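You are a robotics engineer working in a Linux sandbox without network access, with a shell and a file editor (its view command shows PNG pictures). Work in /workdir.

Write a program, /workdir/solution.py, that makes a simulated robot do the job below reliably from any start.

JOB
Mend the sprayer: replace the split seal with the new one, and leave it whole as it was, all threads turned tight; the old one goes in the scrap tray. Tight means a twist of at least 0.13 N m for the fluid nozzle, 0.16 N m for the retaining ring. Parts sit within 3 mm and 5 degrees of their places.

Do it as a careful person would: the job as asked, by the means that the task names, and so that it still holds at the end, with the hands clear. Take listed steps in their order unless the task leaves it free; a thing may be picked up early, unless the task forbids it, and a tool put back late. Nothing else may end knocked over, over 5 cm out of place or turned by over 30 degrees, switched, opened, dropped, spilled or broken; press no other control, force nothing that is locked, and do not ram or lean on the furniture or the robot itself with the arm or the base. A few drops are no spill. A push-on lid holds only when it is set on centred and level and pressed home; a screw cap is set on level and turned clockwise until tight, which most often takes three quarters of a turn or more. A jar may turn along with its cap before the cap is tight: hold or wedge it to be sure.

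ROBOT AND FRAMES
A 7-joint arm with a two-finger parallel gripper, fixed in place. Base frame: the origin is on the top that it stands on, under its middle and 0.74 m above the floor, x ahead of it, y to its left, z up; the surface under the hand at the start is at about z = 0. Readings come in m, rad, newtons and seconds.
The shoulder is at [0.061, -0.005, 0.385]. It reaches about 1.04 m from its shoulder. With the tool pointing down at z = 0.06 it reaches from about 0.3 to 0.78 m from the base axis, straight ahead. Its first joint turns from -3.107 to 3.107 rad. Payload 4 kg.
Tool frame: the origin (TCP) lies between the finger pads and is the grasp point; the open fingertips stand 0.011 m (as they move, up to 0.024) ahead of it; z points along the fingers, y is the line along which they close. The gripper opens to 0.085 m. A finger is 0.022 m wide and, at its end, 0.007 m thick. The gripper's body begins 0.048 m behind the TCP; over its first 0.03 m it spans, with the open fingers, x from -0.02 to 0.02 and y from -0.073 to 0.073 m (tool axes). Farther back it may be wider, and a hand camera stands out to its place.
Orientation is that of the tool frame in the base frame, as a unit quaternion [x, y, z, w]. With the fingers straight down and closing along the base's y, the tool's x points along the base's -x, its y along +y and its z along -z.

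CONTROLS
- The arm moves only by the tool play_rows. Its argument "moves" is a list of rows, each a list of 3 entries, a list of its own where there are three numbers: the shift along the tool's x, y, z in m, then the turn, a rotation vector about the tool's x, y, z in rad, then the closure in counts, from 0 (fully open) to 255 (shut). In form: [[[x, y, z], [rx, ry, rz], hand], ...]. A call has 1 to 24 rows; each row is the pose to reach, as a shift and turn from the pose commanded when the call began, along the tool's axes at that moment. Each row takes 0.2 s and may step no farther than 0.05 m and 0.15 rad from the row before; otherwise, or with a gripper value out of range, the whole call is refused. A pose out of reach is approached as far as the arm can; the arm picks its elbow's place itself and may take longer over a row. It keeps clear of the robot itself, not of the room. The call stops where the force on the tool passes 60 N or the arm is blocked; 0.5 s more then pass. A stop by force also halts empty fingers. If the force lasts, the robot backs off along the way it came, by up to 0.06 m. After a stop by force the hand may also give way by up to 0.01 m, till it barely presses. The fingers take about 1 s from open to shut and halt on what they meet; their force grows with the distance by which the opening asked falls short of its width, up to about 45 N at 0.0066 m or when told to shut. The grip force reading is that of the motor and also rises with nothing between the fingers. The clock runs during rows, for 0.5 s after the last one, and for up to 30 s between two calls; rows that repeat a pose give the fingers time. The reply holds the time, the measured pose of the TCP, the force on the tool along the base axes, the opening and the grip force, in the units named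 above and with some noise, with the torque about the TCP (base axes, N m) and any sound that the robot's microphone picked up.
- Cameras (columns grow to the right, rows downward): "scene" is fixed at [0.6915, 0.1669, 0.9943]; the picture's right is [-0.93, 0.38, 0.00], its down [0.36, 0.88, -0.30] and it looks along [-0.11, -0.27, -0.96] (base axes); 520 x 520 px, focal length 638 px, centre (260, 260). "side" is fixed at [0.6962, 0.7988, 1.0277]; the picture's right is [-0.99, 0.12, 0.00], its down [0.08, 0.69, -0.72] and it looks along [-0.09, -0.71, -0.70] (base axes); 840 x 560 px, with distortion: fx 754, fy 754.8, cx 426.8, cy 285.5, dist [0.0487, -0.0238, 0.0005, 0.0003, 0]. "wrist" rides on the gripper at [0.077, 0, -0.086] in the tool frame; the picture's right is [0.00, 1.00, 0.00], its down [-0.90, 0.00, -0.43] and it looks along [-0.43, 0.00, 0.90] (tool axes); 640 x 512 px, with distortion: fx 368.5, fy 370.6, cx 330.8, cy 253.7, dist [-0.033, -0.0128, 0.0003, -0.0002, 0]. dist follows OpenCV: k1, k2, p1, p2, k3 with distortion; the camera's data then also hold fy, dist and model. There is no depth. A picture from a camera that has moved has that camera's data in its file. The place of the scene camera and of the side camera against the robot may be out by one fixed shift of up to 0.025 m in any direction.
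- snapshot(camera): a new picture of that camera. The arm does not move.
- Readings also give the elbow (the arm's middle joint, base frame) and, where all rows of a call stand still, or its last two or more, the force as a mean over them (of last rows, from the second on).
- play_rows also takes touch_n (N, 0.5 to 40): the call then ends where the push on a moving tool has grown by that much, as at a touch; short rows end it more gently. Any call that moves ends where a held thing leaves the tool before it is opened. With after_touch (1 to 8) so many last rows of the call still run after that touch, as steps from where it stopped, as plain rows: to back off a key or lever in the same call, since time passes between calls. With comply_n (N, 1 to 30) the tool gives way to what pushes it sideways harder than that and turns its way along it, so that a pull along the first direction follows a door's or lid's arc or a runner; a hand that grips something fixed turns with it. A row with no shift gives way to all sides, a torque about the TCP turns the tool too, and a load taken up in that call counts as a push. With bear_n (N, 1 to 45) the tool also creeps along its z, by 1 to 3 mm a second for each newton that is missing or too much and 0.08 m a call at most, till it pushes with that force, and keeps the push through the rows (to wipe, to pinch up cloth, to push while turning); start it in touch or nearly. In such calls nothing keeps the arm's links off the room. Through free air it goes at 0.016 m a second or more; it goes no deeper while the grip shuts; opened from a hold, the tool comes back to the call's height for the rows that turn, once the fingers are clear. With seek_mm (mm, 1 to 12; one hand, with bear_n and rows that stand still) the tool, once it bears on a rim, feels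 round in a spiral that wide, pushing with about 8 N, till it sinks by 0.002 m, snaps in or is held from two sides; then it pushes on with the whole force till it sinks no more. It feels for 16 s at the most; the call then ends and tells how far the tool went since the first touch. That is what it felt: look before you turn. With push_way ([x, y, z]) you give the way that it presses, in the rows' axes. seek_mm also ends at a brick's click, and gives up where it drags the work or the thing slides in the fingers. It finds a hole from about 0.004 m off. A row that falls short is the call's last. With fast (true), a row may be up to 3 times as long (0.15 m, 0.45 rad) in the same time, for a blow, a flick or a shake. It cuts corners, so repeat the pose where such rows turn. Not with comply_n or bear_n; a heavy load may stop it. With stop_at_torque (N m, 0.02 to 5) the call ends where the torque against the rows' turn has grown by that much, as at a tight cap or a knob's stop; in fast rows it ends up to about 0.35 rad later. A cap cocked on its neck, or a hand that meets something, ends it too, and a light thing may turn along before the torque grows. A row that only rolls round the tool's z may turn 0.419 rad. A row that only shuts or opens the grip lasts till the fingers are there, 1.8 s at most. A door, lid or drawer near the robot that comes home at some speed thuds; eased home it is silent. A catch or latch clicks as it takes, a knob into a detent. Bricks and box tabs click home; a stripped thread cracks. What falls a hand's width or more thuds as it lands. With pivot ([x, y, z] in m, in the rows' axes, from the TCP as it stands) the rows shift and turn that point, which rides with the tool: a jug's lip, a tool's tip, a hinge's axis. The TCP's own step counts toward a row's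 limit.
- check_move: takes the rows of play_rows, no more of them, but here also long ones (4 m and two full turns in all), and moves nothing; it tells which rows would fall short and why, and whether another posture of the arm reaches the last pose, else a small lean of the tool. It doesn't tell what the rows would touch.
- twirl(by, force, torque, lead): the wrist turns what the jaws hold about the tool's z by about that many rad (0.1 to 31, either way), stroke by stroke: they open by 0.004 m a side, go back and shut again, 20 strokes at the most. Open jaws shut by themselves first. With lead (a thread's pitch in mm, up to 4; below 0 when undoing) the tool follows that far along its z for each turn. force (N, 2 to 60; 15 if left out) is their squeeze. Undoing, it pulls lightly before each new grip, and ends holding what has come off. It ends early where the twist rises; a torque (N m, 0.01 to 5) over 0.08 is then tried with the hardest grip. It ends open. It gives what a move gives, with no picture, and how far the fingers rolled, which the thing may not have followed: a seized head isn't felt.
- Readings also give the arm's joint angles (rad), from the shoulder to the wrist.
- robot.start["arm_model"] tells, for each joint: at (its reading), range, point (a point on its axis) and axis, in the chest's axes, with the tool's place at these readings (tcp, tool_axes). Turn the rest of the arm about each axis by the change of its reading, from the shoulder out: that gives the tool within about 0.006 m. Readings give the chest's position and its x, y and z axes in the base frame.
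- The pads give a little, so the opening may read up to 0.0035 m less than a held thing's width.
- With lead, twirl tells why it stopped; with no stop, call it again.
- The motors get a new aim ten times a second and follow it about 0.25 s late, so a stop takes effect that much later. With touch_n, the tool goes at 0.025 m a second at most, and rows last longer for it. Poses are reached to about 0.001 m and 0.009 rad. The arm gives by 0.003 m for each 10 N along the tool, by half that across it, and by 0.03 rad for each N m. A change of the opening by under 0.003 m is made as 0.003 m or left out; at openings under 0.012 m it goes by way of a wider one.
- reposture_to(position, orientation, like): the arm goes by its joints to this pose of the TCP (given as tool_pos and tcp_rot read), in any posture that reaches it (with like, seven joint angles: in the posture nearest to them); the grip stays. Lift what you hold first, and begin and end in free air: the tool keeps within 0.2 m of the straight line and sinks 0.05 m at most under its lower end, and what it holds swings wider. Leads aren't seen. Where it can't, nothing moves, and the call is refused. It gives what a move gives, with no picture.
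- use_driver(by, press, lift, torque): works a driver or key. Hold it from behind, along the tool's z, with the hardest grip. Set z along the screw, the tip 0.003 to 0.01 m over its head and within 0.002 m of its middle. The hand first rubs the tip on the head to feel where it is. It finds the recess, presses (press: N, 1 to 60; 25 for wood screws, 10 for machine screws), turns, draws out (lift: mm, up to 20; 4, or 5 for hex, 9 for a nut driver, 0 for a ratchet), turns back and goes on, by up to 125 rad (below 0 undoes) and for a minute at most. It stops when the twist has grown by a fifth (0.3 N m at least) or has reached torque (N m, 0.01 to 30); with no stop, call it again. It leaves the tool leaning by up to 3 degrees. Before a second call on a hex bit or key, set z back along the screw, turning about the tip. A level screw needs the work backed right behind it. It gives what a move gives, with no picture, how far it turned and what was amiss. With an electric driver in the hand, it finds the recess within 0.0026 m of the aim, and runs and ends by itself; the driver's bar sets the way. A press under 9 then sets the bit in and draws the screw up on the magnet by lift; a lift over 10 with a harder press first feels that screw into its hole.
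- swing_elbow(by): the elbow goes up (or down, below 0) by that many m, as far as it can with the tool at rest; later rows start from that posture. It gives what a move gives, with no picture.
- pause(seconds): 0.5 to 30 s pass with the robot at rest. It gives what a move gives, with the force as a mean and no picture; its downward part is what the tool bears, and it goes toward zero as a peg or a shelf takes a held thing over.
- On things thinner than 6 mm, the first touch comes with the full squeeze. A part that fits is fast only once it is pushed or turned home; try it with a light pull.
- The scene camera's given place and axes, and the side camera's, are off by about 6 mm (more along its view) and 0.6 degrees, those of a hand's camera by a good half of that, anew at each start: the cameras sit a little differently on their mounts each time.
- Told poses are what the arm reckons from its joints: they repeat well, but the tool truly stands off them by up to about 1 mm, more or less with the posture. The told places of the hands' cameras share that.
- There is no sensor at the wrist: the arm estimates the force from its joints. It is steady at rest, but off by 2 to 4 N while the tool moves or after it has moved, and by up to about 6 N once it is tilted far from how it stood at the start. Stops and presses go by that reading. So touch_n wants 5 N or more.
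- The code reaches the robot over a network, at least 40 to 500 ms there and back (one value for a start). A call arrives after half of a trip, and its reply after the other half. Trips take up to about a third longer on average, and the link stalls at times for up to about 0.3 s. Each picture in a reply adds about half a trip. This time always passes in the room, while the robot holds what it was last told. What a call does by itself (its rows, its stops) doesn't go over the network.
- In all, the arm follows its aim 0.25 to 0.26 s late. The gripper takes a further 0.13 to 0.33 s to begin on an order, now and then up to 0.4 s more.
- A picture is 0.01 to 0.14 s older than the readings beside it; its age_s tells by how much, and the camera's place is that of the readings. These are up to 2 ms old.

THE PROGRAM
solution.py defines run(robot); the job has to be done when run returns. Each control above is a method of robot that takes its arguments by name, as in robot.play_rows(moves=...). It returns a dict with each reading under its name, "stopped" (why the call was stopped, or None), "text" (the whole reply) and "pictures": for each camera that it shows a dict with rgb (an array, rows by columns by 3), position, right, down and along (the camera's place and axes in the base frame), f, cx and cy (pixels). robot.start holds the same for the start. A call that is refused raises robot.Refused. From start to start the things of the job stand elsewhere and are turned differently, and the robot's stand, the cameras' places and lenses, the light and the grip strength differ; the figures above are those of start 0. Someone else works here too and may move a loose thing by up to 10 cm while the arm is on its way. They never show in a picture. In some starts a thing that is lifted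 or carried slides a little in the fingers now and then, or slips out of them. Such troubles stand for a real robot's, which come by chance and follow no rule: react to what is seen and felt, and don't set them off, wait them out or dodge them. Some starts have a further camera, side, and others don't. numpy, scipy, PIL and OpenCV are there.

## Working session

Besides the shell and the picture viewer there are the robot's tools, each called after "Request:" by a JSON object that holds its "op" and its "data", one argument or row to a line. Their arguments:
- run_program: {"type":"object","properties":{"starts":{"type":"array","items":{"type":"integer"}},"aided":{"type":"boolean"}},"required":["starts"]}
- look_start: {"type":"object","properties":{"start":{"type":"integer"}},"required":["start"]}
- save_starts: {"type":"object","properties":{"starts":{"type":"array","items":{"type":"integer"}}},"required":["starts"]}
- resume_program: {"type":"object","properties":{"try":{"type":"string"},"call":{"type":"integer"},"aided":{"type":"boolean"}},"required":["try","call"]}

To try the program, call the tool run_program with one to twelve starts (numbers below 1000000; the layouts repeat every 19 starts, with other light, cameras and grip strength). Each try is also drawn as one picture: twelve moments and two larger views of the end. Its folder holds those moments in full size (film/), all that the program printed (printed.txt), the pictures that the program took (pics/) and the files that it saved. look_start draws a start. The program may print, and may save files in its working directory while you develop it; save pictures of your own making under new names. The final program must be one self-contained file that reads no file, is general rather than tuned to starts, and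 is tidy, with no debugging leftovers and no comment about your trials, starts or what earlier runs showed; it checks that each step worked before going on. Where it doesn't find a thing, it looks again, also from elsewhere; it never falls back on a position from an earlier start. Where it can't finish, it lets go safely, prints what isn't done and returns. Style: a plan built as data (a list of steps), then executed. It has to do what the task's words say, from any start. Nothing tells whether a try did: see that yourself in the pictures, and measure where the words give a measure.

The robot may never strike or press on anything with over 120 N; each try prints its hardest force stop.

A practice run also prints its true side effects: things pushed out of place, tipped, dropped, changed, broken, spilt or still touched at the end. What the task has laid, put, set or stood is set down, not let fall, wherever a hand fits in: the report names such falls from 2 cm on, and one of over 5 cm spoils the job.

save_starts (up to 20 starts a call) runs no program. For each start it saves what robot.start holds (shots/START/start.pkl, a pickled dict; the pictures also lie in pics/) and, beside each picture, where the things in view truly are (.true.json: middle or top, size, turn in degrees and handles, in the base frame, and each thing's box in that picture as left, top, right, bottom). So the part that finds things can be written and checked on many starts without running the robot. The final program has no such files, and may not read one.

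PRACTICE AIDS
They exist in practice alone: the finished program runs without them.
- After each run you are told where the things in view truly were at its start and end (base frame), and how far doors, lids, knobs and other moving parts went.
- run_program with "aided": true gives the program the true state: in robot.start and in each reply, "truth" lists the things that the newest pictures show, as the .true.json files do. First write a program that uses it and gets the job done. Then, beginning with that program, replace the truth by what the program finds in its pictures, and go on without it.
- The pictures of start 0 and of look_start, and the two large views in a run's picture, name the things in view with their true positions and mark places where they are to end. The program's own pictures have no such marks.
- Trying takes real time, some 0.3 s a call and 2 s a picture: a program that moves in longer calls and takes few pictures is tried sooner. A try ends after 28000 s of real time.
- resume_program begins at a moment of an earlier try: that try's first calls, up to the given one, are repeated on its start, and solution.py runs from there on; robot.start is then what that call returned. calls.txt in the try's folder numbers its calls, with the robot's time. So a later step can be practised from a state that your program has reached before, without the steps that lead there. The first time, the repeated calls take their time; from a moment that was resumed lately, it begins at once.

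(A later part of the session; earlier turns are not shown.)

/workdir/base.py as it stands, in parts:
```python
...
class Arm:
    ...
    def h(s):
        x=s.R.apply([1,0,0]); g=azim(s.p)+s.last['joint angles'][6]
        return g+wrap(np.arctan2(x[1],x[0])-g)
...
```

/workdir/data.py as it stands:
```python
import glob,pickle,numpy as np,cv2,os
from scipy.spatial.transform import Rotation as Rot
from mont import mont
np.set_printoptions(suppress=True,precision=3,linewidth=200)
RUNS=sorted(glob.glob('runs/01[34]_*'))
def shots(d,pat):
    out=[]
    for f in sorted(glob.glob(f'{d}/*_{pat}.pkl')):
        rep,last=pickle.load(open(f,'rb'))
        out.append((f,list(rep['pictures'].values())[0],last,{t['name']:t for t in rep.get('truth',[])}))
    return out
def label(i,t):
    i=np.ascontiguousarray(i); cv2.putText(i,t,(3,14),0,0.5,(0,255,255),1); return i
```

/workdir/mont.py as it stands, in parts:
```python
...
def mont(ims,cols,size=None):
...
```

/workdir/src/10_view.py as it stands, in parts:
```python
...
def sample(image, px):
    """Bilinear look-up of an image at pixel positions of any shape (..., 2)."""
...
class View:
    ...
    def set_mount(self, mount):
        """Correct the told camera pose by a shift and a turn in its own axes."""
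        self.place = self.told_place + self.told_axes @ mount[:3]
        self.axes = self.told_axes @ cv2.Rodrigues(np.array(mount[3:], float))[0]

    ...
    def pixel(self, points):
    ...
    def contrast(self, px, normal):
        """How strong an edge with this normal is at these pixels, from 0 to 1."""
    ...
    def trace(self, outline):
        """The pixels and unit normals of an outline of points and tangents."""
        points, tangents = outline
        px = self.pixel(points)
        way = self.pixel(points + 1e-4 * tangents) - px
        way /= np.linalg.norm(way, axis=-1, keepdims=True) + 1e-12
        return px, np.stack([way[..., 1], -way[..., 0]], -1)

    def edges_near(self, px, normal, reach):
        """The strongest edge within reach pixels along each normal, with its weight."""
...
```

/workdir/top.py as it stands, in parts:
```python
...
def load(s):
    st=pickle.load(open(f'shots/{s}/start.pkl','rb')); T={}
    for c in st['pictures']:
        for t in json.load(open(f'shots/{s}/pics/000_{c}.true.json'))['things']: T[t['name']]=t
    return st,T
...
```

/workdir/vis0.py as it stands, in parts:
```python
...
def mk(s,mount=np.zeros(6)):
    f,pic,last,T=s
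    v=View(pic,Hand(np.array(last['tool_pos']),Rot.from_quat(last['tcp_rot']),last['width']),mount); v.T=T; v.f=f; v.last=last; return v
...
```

View /workdir/v/t.png

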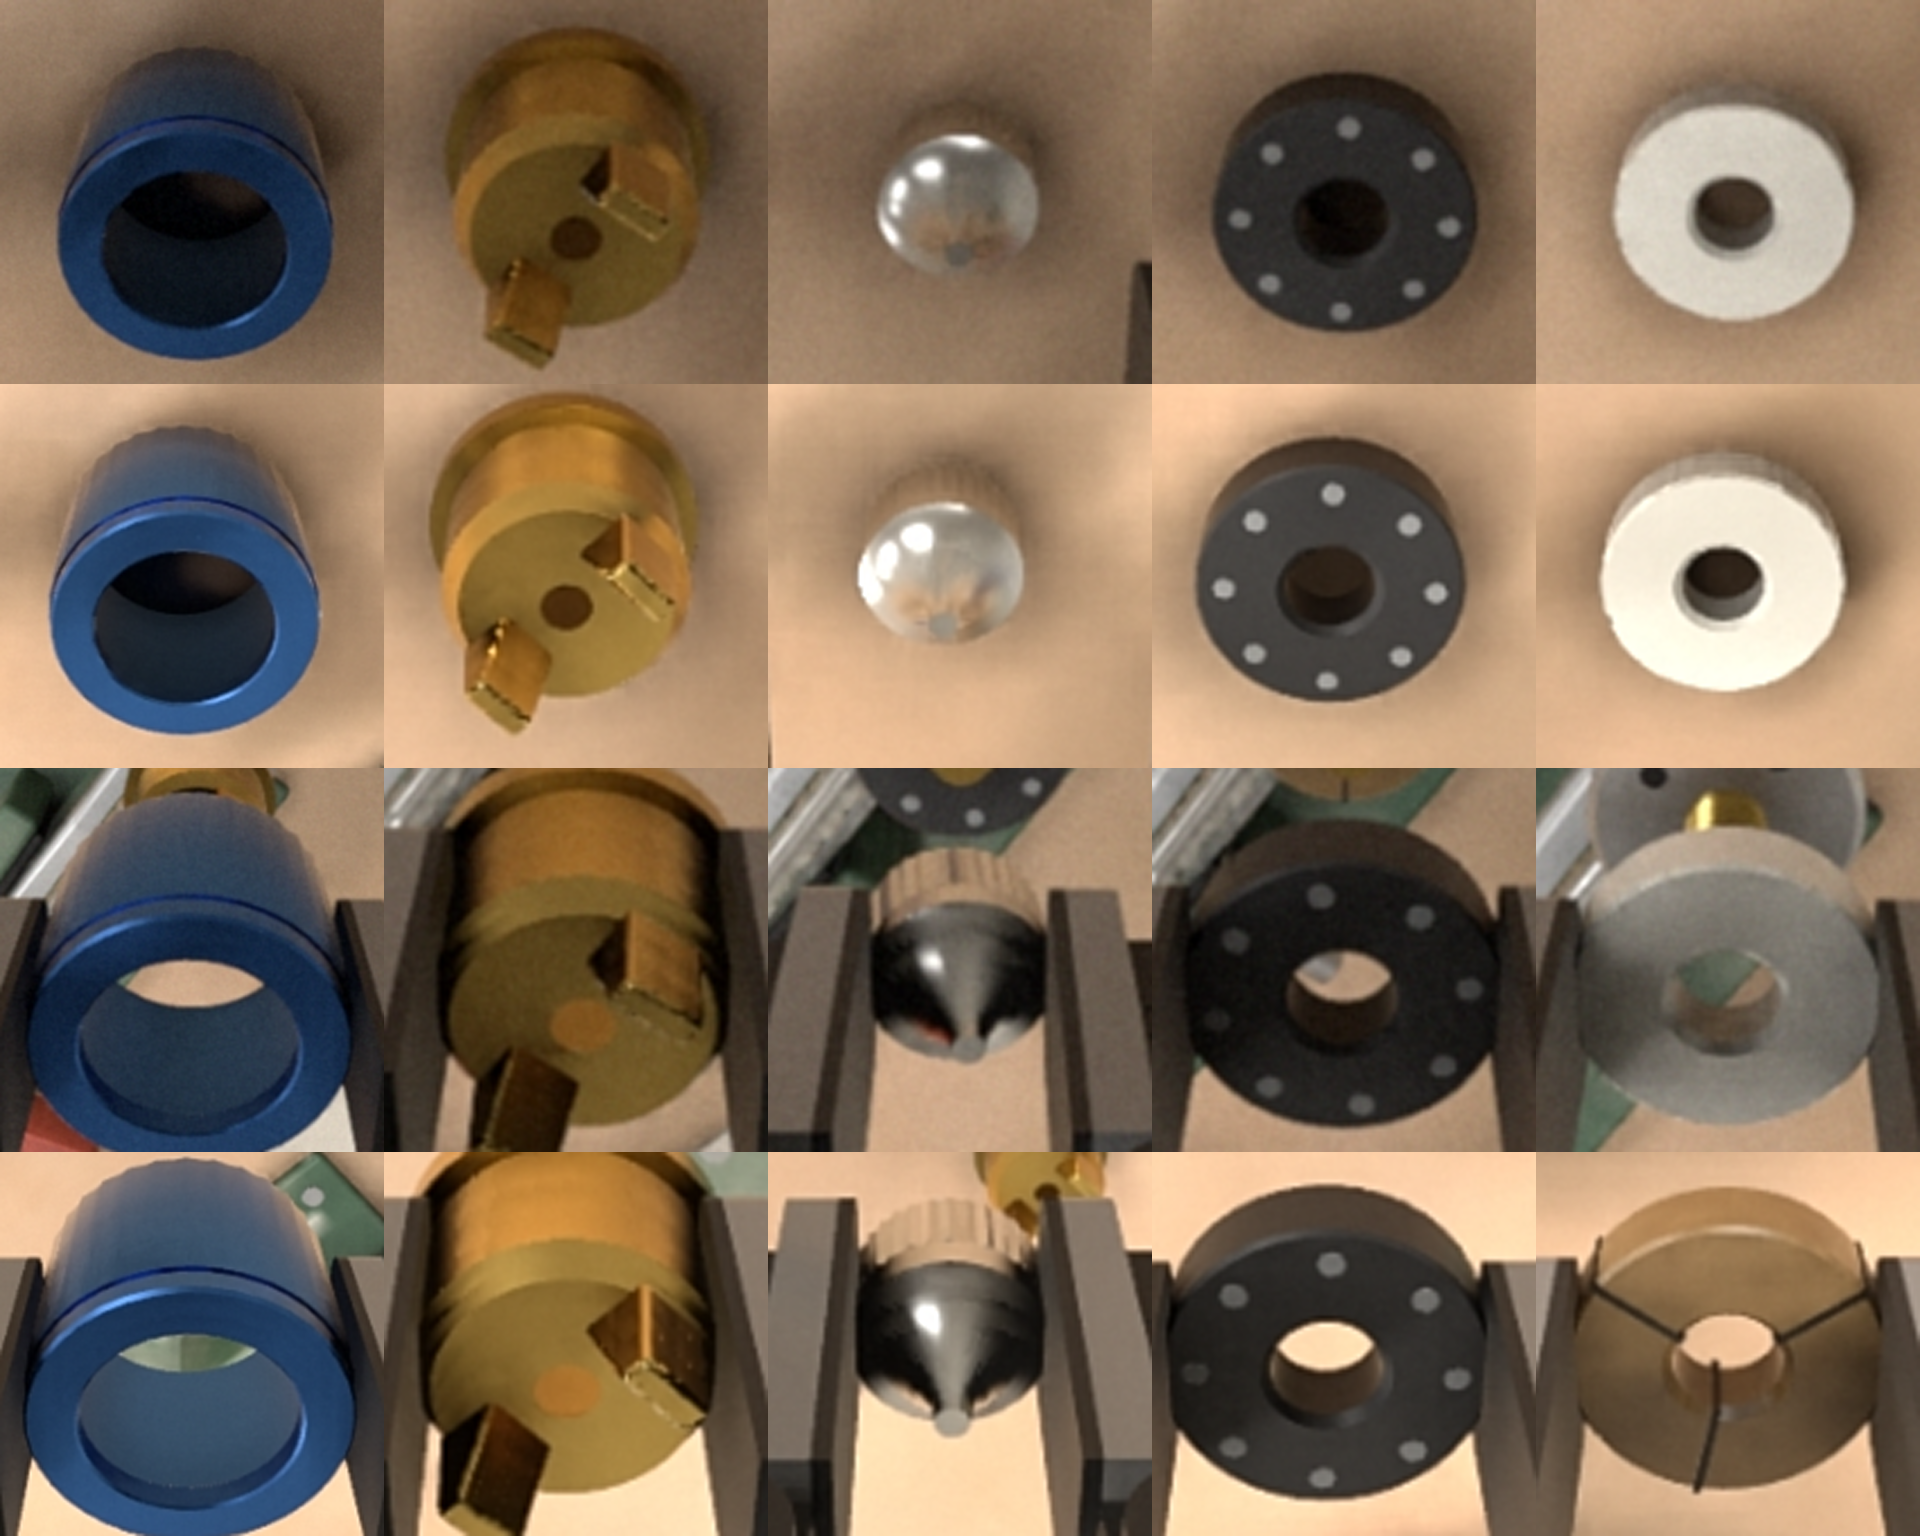

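```bash
cd /workdir; cat > geo.py <<'E'
from vis0 import *
def ring_pts(r,z,mid=0,span=360,n=None,c=(0,0)):
    a=np.radians(mid+span*((np.arange(n)+0.5)/n-0.5)); w=np.stack([np.cos(a),np.sin(a),0*a],1)
    return w*r+[c[0],c[1],z],np.cross([0,0,1],w)
def line(a,b,n):
    a,b=np.array(a,float),np.array(b,float); f=((np.arange(n)+0.5)/n)[:,None]
    return a+(b-a)*f,np.tile((b-a)/np.linalg.norm(b-a),(n,1))
def cat(o): return np.concatenate([p for p,t in o]),np.concatenate([t for p,t in o])
def joint(items,G,gsp,reaches=(2,1.5,1.5,1.2),verbose=True):
    """items: list of [trace(G,x), views, x0, spread]; shared G"""
    G0=np.array(G,float); gsp=np.array(gsp,float); g=np.zeros(len(G0)); X=[np.zeros(len(i[2])) for i in items]
    for reach in reaches:
        S=[]
        for (tr,V,x0,sp),x in zip(items,X):
            L=tr(G0+g*gsp,x0+x*sp); f=[v.edges_near(px,n,reach) for v,(px,n) in zip(V,L)]
            goal,w=(np.concatenate(k) for k in zip(*f)); N=np.concatenate([n for _,n in L])
            def miss(g,x): return ((np.concatenate([p for p,_ in tr(G0+g*gsp,x0+x*sp)])-goal)*N).sum(1)
            now=miss(g,x)
            A=np.stack([(miss(g+.01*e,x)-now)/.01 for e in np.eye(len(g))],1); B=np.stack([(miss(g,x+.01*e)-now)/.01 for e in np.eye(len(x))],1)
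            S.append((now,A,B,w))
        dg=np.zeros(len(g)); DX=[np.zeros(len(x)) for x in X]
        for it in range(6):
            H=np.eye(len(g)); b=g.copy(); keep=[]
            for (now,A,B,w),x,dx in zip(S,X,DX):
                W=w**2/(1+((now+A@dg+B@dx)/0.5)**2)
                BB=np.linalg.inv((B.T*W)@B+np.eye(len(x))); AB=(A.T*W)@B; bx=(B.T*W)@now+x
                H+=(A.T*W)@A-AB@BB@AB.T; b+=(A.T*W)@now-AB@BB@bx; keep.append((BB,AB,bx))
            dg=-np.linalg.solve(H,b); DX=[-BB@(bx+AB.T@dg) for BB,AB,bx in keep]
        g+=dg; X=[x+dx for x,dx in zip(X,DX)]
        r=np.concatenate([(now+A@dg+B@dx)[w>0.4] for (now,A,B,w),dx in zip(S,DX)])
        if verbose: print('G',((G0+g*gsp)*1000).round(2),'mad',np.median(abs(r)).round(3))
    return G0+g*gsp,[i[2]+x*i[3] for i,x in zip(items,X)]
E
cat > cal2.py <<'E'
from geo import *
M=pickle.load(open('M0.pkl','rb'))
#  ringr holer tipr holez | u0 u1 v pz | bu0 bu1 bv br bz | ringr_in
G=np.array([21.8,2.7,1.6,136.5, 20,150,55,8, 33,137,43,3.8,11, 14.7])/1000
def gun(G,a,full=True):
    o=[]
    if full: o+=[ring_pts(G[0],0.1228,a+180,220,50),ring_pts(G[1],G[3],n=24),ring_pts(G[2],G[3],n=16),ring_pts(G[13],0.1228,a,150,24)]
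    o+=[ring_pts(G[11],G[12],n=16,c=(u,s*G[10])) for u in G[8:10] for s in (1,-1)]
    o+=[line((G[4],s*G[6],G[7]),(G[5],s*G[6],G[7]),20) for s in (1,-1)]+[line((u,s*0.02,G[7]),(u,s*0.05,G[7]),6) for u in G[4:6] for s in (1,-1)]
    return cat(o)
items=[]
for d in RUNS:
    V=[mk(s) for s in shots(d,'over')+shots(d,'cal')]
    T=V[1].T['air cap']; g=np.array(T['centre'])*[1,1,0]; y=np.radians(T['yaw'])
    A=[np.degrees(np.arctan2(*(v.place-g)[1::-1])-y) for v in V]
    def tr(G,x,V=V,g=g,y=y,A=A):
        R=Rot.from_euler('z',y+x[8]).as_matrix(); out=[]
        for v,a in zip(V,A):
            v.set_mount(x[:6]); p,t=gun(G,a); out.append(v.trace((p@R.T+g+[x[6],x[7],0],t@R.T)))
        return out
    items.append([tr,V,np.r_[M[d],0],np.array([.003]*3+[.006]*3+[.003]*2+[.02])])
G,X=joint(items,G,[.001]*14,(4,3,3,2,2,1.5,1.5))
for d,x,i in zip(RUNS,X,items):
    L=i[0](G,x); print(d[5:],x*1000,[round(float(v.contrast(px,n).mean()),2) for v,(px,n) in zip(i[1],L)])
print(np.mean(X,0)*1000,np.std(X,0)*1000)
pickle.dump(dict(zip(RUNS,X)),open('M1.pkl','wb'))
ims=[]
for k in (0,4):
    i=items[k]
    for v,(px,n) in zip(i[1],i[0](G,X[k])):
        c=(px.min(0)+px.max(0))/2; z=1.7;m=np.array([[z,0,240-c[0]*z],[0,z,240-c[1]*z]])
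        im=cv2.warpAffine(v.rgb[...,::-1].copy(),m,(480,480),flags=cv2.INTER_CUBIC)
        for p in px@m[:,:2].T+m[:,2]: im[int(np.clip(p[1]+.5,0,479)),int(np.clip(p[0]+.5,0,479))]=(0,255,0)
        ims.append(im)
cv2.imwrite('v/s.png',mont(ims,4))
E
time python3 cal2.py
```

```text
G [ 21.44   2.62   1.66 136.69  19.83 149.88  54.92   5.59  32.97 136.82  42.92   3.87   9.65  14.54] mad 0.301
G [ 21.41   2.78   1.67 136.86  19.73 149.92  54.93   5.41  32.98 136.83  42.92   3.89   9.56  14.55] mad 0.258
G [ 21.4    2.83   1.67 136.86  19.72 149.94  54.94   5.39  32.99 136.84  42.92   3.89   9.53  14.57] mad 0.253
G [ 21.39   2.85   1.67 136.79  19.7  149.97  54.95   5.32  32.99 136.86  42.93   3.89   9.49  14.58] mad 0.248
G [ 21.39   2.86   1.67 136.79  19.7  149.98  54.95   5.31  33.   136.88  42.94   3.89   9.47  14.59] mad 0.246
G [ 21.39   2.86   1.67 136.8   19.7  150.02  54.97   5.28  33.01 136.92  42.95   3.89   9.44  14.59] mad 0.258
G [ 21.4    2.86   1.67 136.8   19.69 150.01  54.97   5.3   33.   136.9   42.94   3.9    9.46  14.59] mad 0.259
013_start1 [ 3.059 -0.553 -6.117 -3.937  3.387  0.259 -2.213  0.48  -4.308] [0.79, 0.79, 0.72, 0.71]
013_start10 [-0.144 -0.311  0.269 -0.101  3.612  1.662  1.698 -1.109  7.393] [0.77, 0.79, 0.7, 0.72]
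013_start17 [ 0.714 -4.352 -1.862 -4.534  2.754  0.953  1.17  -0.365  0.596] [0.76, 0.8, 0.7, 0.71]
013_start4 [-2.293 -2.638  4.226 -1.706 -0.195  1.147  1.512  1.144 -0.781] [0.75, 0.71, 0.71, 0.71]
013_start6 [ 2.233 -2.164 -7.177 -5.573  0.7   -1.767 -0.086  0.214 -4.96 ] [0.79, 0.71, 0.76, 0.72]
013_start9 [-1.332 -0.9    2.36   3.483  2.447  1.344  0.906 -1.146  0.65 ] [0.79, 0.81, 0.73, 0.74]
014_start19 [ 1.878  0.224  1.972 -0.512  2.397 -0.995 -1.571  0.446 -1.275] [0.75, 0.72, 0.75, 0.69]
014_start20 [0.628 3.258 4.641 5.616 2.817 0.184 0.345 1.141 1.338] [0.76, 0.8, 0.72, 0.7]
014_start21 [ 2.248  2.794  8.514 -6.826 -1.393 -2.996  1.359 -0.196  7.189] [0.78, 0.81, 0.73, 0.72]
014_start22 [ 3.742 -2.921 -0.717  3.058  5.535  1.927 -0.56   0.833  1.121] [0.75, 0.71, 0.76, 0.69]
014_start23 [ 3.595  1.64  -1.591 -0.795  5.483  0.844 -0.372 -0.097  1.924] [0.75, 0.72, 0.71, 0.71]
014_start25 [ 0.572 -0.033  1.932 -3.925  1.327 -0.691  1.173 -0.954 -1.263] [0.76, 0.68, 0.7, 0.69]
014_start28 [-4.242  0.125  9.143 -3.593 -1.881  1.362  0.897 -0.76   1.876] [0.75, 0.79, 0.71, 0.72]
014_start29 [-2.843  2.295  6.706  0.399  1.162  2.443  1.54   1.29   2.18 ] [0.75, 0.77, 0.71, 0.69]
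014_start30 [ 0.524 -1.342 -1.986  0.799  1.133 -0.295  1.457  0.627  0.914] [0.8, 0.71, 0.73, 0.75]
014_start36 [ 3.612  2.268  4.138  2.284 -0.409 -3.057 -1.043  0.701 -1.62 ] [0.78, 0.81, 0.65, 0.72]
014_start37 [ 1.462 -1.977  1.458 -1.241  1.238  0.343  1.017  1.077 -1.498] [0.74, 0.68, 0.69, 0.68]
014_start38 [ 2.664  0.883 -5.073 -3.459  0.358 -2.024 -0.185  1.197  2.623] [0.78, 0.74, 0.79, 0.71]
[ 0.893 -0.206  1.157 -1.142  1.693  0.036  0.391  0.251  0.672] [2.266 2.077 4.558 3.291 2.015 1.604 1.136 0.816 3.105]
real	0m7.725s
user	0m7.100s
sys	0m0.741s
```

```bash
cd /workdir; python3 - <<'E'
from vis0 import *
M=pickle.load(open('M1.pkl','rb'))
s=shots(RUNS[0],'cal')[0]; print({k:v for k,v in s[1].items() if k!='rgb'}); print(s[2]['text'][:900])
ims=[]
for d in RUNS[:12]:
    v=mk(shots(d,'cal')[2],M[d][:6]); h=v.hand
    # rectify onto the pad's inner face and the front faces
    a,b=np.meshgrid(np.arange(-0.02,0.02,0.000125),np.arange(-0.03,0.02,0.000125))
    P=np.stack([a,np.full_like(a,h.width/2),b],-1)
    im=sample(v.rgb,v.pixel(h.place+P@h.turn.as_matrix().T))[...,::-1].copy()
    im=np.clip(255*(im/255.)**0.6,0,255).astype(np.uint8)
    for k in (-0.011,0,0.011): im[:,int((k+.02)/.000125)]=(0,255,0)
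    for k in (0,0.011): im[int((k+.03)/.000125)]=(0,255,0)
    ims.append(label(im,d[9:]+' %.4f'%h.width))
cv2.imwrite('v/s.png',mont(ims,6))
for d in RUNS:
    o=[]
    for s in shots(d,'held *'):
        n=s[0].split('held ')[1][:-4]
        if n in s[3]: o.append(np.array(s[3][n]['centre'])[:2]-s[2]['tool_pos'][:2])
    az=np.arctan2(s[2]['tool_pos'][1],s[2]['tool_pos'][0]-.06); t=np.array([-np.sin(az),np.cos(az)])
    print(d[5:],'true-told along y %.2f'%(np.median(np.array(o)@t)*1e3),'vision %.2f'%(-M[d][6:8]@t*1e3),'j3',[s[2]['joint angles'][2] for s in shots(d,'cal')])
E
```

```text
{'position': array([ 0.414, -0.196,  0.267]), 'right': array([-0.941,  0.339,  0.002]), 'down': array([0.308, 0.85 , 0.428]), 'along': array([ 0.143,  0.403, -0.904]), 'f': 368.5, 'cx': 330.8, 'cy': 253.7, 'fy': 370.6, 'dist': array([-0.033, -0.013,  0.   , -0.   ,  0.   ]), 'model': 'radial', 'age_s': 0.091}
clock: 13.7
tool_pos: [0.4414, -0.1238, 0.1799]
tcp_rot: [-0.574, 0.819, 0.0, -0.002]
ft_force: [0.2, -0.2, -0.3]
torque: [-0.03, 0.16, 0.07]
width: 0.0851
grasp_force: 0.0
joint angles: [-0.283, 0.543, 0.045, 1.976, -0.035, 0.625, -1.567]
elbow: [0.2681, -0.066, 0.745]
joints allow a turn about the tool's z of: [2.618, -5.76]
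chest position: [-0.0, -0.0003, 0.3849]
chest axes: [[1.0, 0.0, 0.0], [0.0, 1.0, 0.0], [0.0, 0.0, 1.0]]
013_start1 true-told along y 0.12 vision 0.23 j3 [0.045, -0.831, -0.407]
013_start10 true-told along y 0.15 vision 1.86 j3 [0.106, -0.784, -0.363]
013_start17 true-told along y -0.33 vision -0.21 j3 [0.337, -0.494, -0.077]
013_start4 true-told along y -0.80 vision -1.09 j3 [0.375, -0.494, -0.066]
013_start6 true-told along y -0.21 vision -0.22 j3 [0.086, -0.789, -0.365]
013_start9 true-told along y 0.85 vision 1.43 j3 [0.628, -0.173, 0.225]
014_start19 true-told along y -0.26 vision -0.20 j3 [0.539, -0.288, 0.113]
014_start20 true-told along y -0.06 vision -1.19 j3 [0.044, -0.829, -0.407]
014_start21 true-told along y 0.07 vision 0.79 j3 [0.627, -0.154, 0.225]
014_start22 true-told along y -0.05 vision -0.78 j3 [0.49, -0.3, 0.091]
014_start23 true-told along y -0.11 vision 0.08 j3 [0.34, -0.496, -0.072]
014_start25 true-told along y 0.07 vision 1.00 j3 [0.086, -0.787, -0.361]
014_start28 true-told along y -0.27 vision 1.08 j3 [0.627, -0.173, 0.225]
014_start29 true-told along y -0.39 vision -0.22 j3 [0.105, -0.784, -0.37]
014_start30 true-told along y -0.34 vision -1.50 j3 [0.173, -0.721, -0.288]
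014_start36 true-told along y -0.40 vision -0.15 j3 [0.346, -0.517, -0.075]
014_start37 true-told along y 0.26 vision -0.96 j3 [0.358, -0.525, -0.096]
014_start38 true-told along y 0.19 vision -1.15 j3 [0.518, -0.286, 0.12]
```

View /workdir/v/s.png

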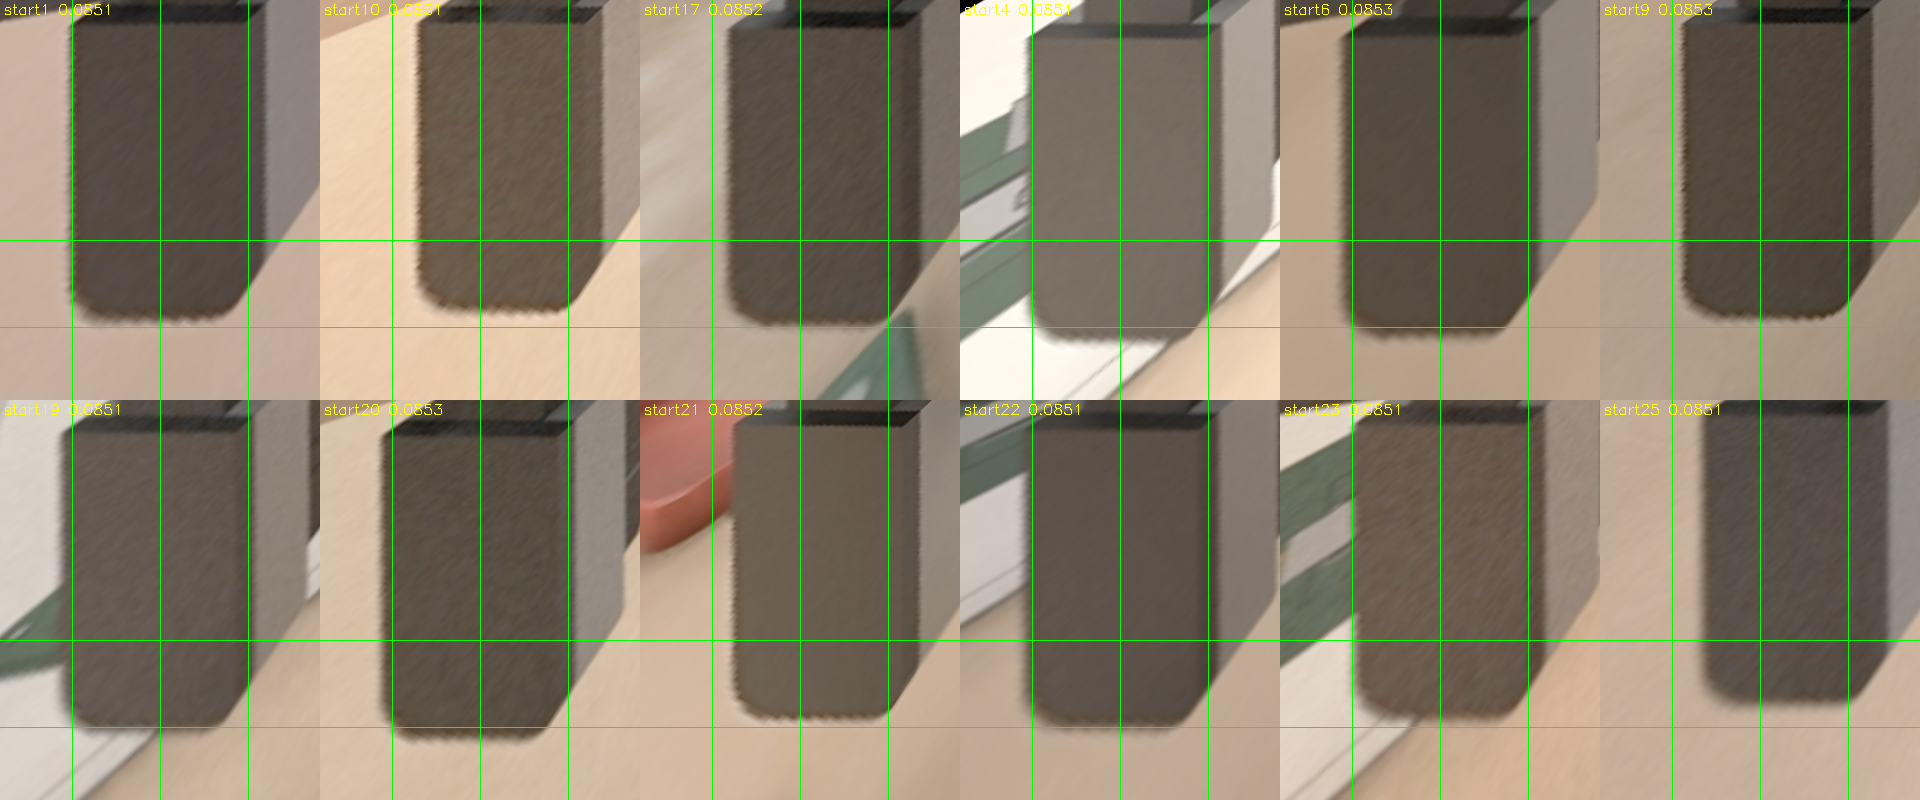

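```bash
cd /workdir; python3 - <<'E'
from vis0 import *
M=pickle.load(open('M1.pkl','rb'))
ims=[]
for d,pat,k in [(RUNS[6],'cal',2),(RUNS[6],'table air cap',0)]:
    v=mk(shots(d,pat)[k],M[d][:6]); print(v.hand.width)
    im=v.rgb[270:512,60:600,::-1]; im=np.clip(255*(im/255.)**0.6,0,255).astype(np.uint8)
    ims.append(cv2.resize(im,None,fx=3,fy=3,interpolation=cv2.INTER_CUBIC))
cv2.imwrite('v/s.png',mont(ims,1))
E
```

```text
0.0851
0.0476
```

View /workdir/v/s.png

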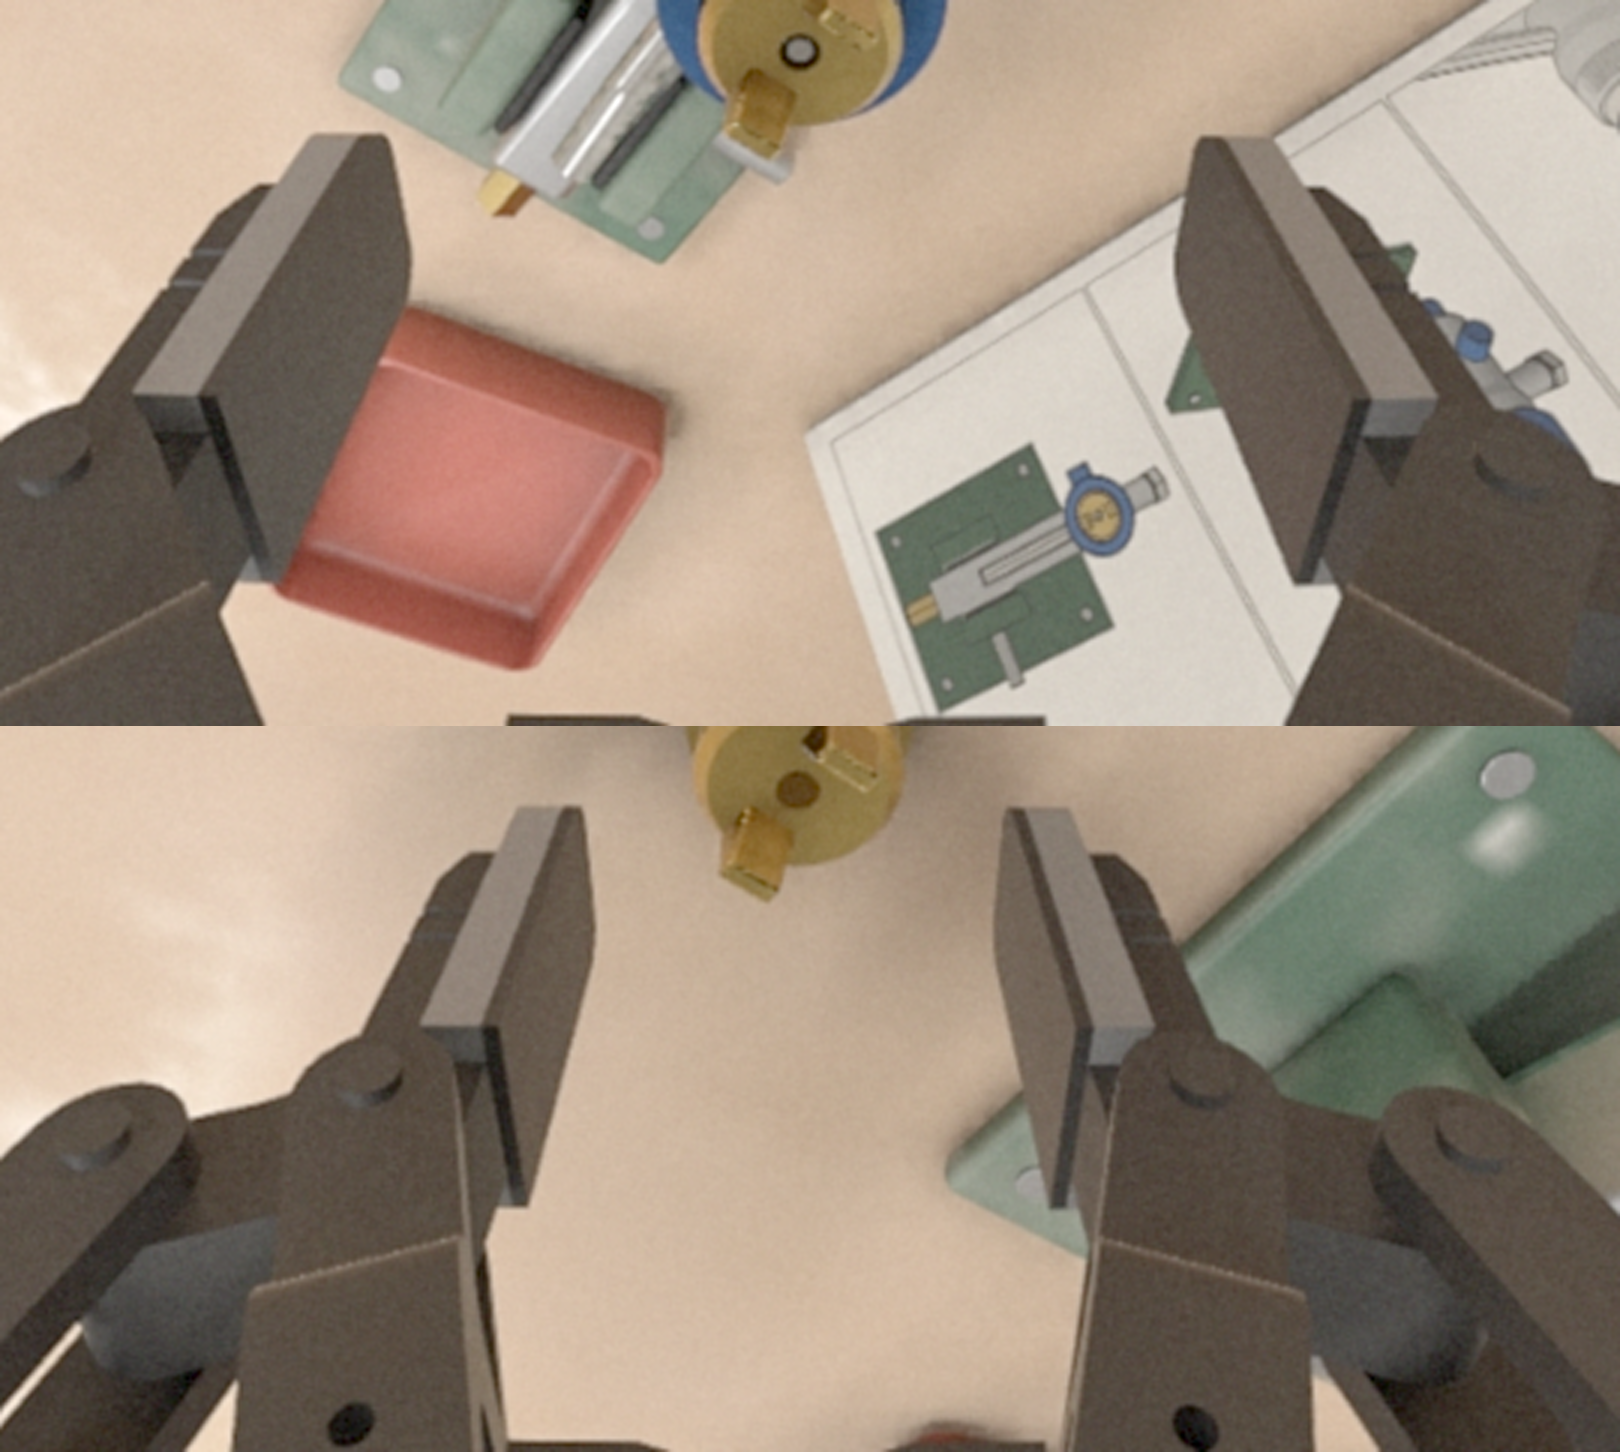

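```bash
cd /workdir; cat > cal3.py <<'E'
from geo import *
import io,contextlib
M=pickle.load(open('M1.pkl','rb'))
for d in RUNS[:5]:
    v=mk(shots(d,'cal')[0]); R=v.hand.turn.as_matrix()
    print(((v.told_place-v.hand.place)@R*1000).round(2),Rot.from_matrix(R.T@v.told_axes).as_rotvec(),v.dist*1000, shots(d,'cal')[0][1]['position']*1000)
GG=np.array([21.4,2.86,1.67,136.8, 19.7,150,55,5.3, 33,137,43,3.9,9.5, 14.6])/1000
src=open('cal2.py').read(); exec(src[src.index('def gun'):src.index('items=[]')])
F=np.array([11,1.2,7.5,-26.5,8.5,11,-11,0])/1000
def fing(F,w):
    h=w/2; x,a,b,z0,z1,zt,xb,yi=F; o=[]
    for s in (1,-1):
        L=lambda p,q,n:line(np.array(p)*[1,s,1],np.array(q)*[1,s,1],n)
        o+=[L((x,h+a,z0+.002),(x,h+a,z1-.002),16),L((x,h+b,z0+.002),(x,h+b,z1-.002),16),L((x,h+a+.001,z0),(x,h+b-.001,z0),8),L((x,h+a+.001,z1),(x,h+b-.001,z1),8),
            L((xb,h+yi,z0+.004),(xb,h+yi,zt-.005),16),L((xb+.005,h+yi,zt),(x-.005,h+yi,zt),10)]
    return cat(o)
items=[]
for d in RUNS:
    V=[mk(s) for s in shots(d,'over')+shots(d,'cal')]
    for v in V: v.clear[5:-5,5:-5]=1
    def tr(F,x,V=V):
        out=[]
        for v in V:
            v.set_mount(x[:6]); p,t=fing(F,v.hand.width); R=v.hand.turn.as_matrix(); out.append(v.trace((p@R.T+v.hand.place,t@R.T)))
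        return out
    # coarse search
    best=max(((sum(v.contrast(px,n).mean() for v,(px,n) in zip(V,tr(F,M[d][:6]+[a,b,c,0,0,0]))),a,b,c) for a in np.arange(-.002,.0021,.0005) for b in np.arange(-.002,.0021,.0005) for c in (-.002,0,.002)))
    items.append([tr,V,M[d][:6]+[*best[1:],0,0,0],np.array([.003]*3+[.0005]*3)])
F,X=joint(items,F,[.0002,.001,.001,.001,.001,.001,.0002,.0002],(3,3,2,2,1.5,1.5))
for d,x,i in zip(RUNS,X,items):
    L=i[0](F,x); v=i[1][-1]; R=v.hand.turn.as_matrix()
    print(d[5:],(x-M[d][:6])*1000,'in tool',R.T@v.told_axes@(x-M[d][:6])[:3]*1000,'gun in tool',R.T@np.r_[M[d][6:8],0]*1000,[round(float(v.contrast(px,n).mean()),2) for v,(px,n) in zip(i[1],L)])
pickle.dump(dict(zip(RUNS,X)),open('MF.pkl','wb'))
i=items[6]; v=i[1][-1]; px=i[0](F,X[6])[-1][0]
im=cv2.resize(v.rgb[290:490,90:560,::-1],None,fx=4,fy=4,interpolation=cv2.INTER_CUBIC)
for p in (px-[90,290]+.5)*4-.5: cv2.circle(im,tuple(np.round(p).astype(int)),1,(0,255,0),-1)
cv2.imwrite('v/s.png',im)
E
time python3 cal3.py
```

```text
[ 77.31   1.07 -87.15] [-0.349 -0.349  1.541] [-33.  -12.8   0.3  -0.2   0. ] [ 414.3 -195.9  267.3]
[ 77.85   0.17 -87.39] [-0.348 -0.348  1.543] [-33.  -12.8   0.3  -0.2   0. ] [441.1 159.2 267.9]
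[ 76.63  -1.55 -87.26] [-0.348 -0.349  1.541] [-33.  -12.8   0.3  -0.2   0. ] [ 463.3 -293.1  266.8]
[ 75.83  -0.86 -87.59] [-0.348 -0.348  1.542] [-33.  -12.8   0.3  -0.2   0. ] [584.3 -57.2 267.6]
[ 76.65   0.58 -86.82] [-0.348 -0.349  1.539] [-33.  -12.8   0.3  -0.2   0. ] [477.4 -58.9 266.5]
G [ 10.89   2.11   7.62 -25.98   8.76  11.47 -10.95   0.53] mad 0.649
G [ 10.87   2.12   7.41 -25.93   8.61  11.51 -10.93   0.54] mad 0.591
G [ 10.89   2.     7.27 -25.96   8.47  11.46 -10.94   0.46] mad 0.507
G [ 10.9    1.99   7.26 -25.97   8.46  11.46 -10.95   0.46] mad 0.508
G [ 10.91   1.93   7.18 -26.01   8.38  11.43 -10.96   0.42] mad 0.485
G [ 10.92   1.91   7.17 -26.01   8.36  11.44 -10.96   0.42] mad 0.487
013_start1 [-0.01  -1.34  -0.695  0.005 -0.125 -0.278] in tool [ 1.509 -0.009 -0.048] gun in tool [-2.253  0.229 -0.005] [0.84, 0.35, 0.38, 0.85]
013_start10 [-1.411  0.008 -1.489 -0.044  0.101  0.4  ] in tool [ 0.631 -1.412 -1.347] gun in tool [ 0.793  1.866 -0.006] [0.8, 0.38, 0.22, 0.85]
013_start17 [-0.317  0.823  0.19   0.019 -0.034 -0.108] in tool [-0.825 -0.316 -0.181] gun in tool [ 1.209 -0.204  0.   ] [0.85, 0.14, 0.36, 0.85]
013_start4 [ 0.945  0.257  0.088  0.088 -0.026 -0.075] in tool [-0.268  0.945 -0.032] gun in tool [ 1.548 -1.096 -0.001] [0.83, 0.28, 0.2, 0.85]
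013_start6 [ 0.41  -0.718 -1.114  0.011 -0.123 -0.279] in tool [ 1.127  0.408 -0.699] gun in tool [-0.076 -0.218  0.001] [0.85, 0.37, 0.58, 0.85]
013_start9 [-0.59  -0.566 -0.605 -0.075  0.11   0.098] in tool [ 0.771 -0.59  -0.304] gun in tool [ 0.294  1.431 -0.007] [0.82, 0.66, 0.41, 0.87]
014_start19 [ 0.099 -1.052 -2.333  0.004 -0.079 -0.153] in tool [ 1.953  0.099 -1.654] gun in tool [-1.621 -0.197  0.005] [0.7, 0.53, 0.53, 0.68]
014_start20 [ 0.555 -0.723 -0.606  0.004  0.012  0.016] in tool [ 0.913  0.555 -0.235] gun in tool [-0.026 -1.192  0.001] [0.66, 0.65, 0.48, 0.85]
014_start21 [-0.395 -0.256 -1.731 -0.004 -0.002  0.27 ] in tool [ 0.978 -0.395 -1.451] gun in tool [1.121 0.793 0.004] [0.58, 0.52, 0.47, 0.6]
014_start22 [ 0.134 -1.396 -0.619 -0.009  0.128  0.387] in tool [1.527 0.134 0.041] gun in tool [-0.633 -0.779  0.001] [0.84, 0.48, 0.46, 0.85]
014_start23 [-0.221 -0.955 -0.818  0.015  0.029  0.111] in tool [ 1.214 -0.22  -0.328] gun in tool [-0.375  0.084  0.001] [0.84, 0.54, 0.4, 0.82]
014_start25 [-0.993  0.601  0.75   0.068 -0.035 -0.149] in tool [-0.868 -0.991  0.418] gun in tool [ 1.134  1.    -0.003] [0.84, 0.19, 0.37, 0.83]
014_start28 [-1.339 -0.604 -0.757 -0.02  -0.111 -0.132] in tool [ 0.872 -1.34  -0.421] gun in tool [ 0.456  1.084 -0.006] [0.83, 0.36, 0.18, 0.84]
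014_start29 [-0.409  0.801 -0.006  0.057 -0.111 -0.255] in tool [-0.722 -0.409 -0.347] gun in tool [ 1.996 -0.231 -0.006] [0.78, 0.17, 0.36, 0.84]
014_start30 [ 1.2   -0.1   -0.204 -0.035 -0.01   0.176] in tool [ 0.178  1.2   -0.139] gun in tool [ 0.509 -1.503 -0.002] [0.86, 0.4, 0.2, 0.83]
014_start36 [ 0.219 -1.524 -0.79   0.015  0.032 -0.071] in tool [ 1.716  0.217 -0.058] gun in tool [-1.248 -0.152  0.001] [0.84, 0.23, 0.4, 0.86]
014_start37 [ 0.501  0.039 -0.66   0.016  0.017  0.19 ] in tool [ 0.25   0.501 -0.612] gun in tool [ 1.13  -0.958  0.006] [0.83, 0.56, 0.4, 0.84]
014_start38 [ 0.909 -0.552 -0.718  0.039  0.056  0.246] in tool [ 0.807  0.909 -0.408] gun in tool [-0.369 -1.153 -0.001] [0.86, 0.4, 0.37, 0.81]
real	0m9.341s
user	0m8.676s
sys	0m0.847s
```

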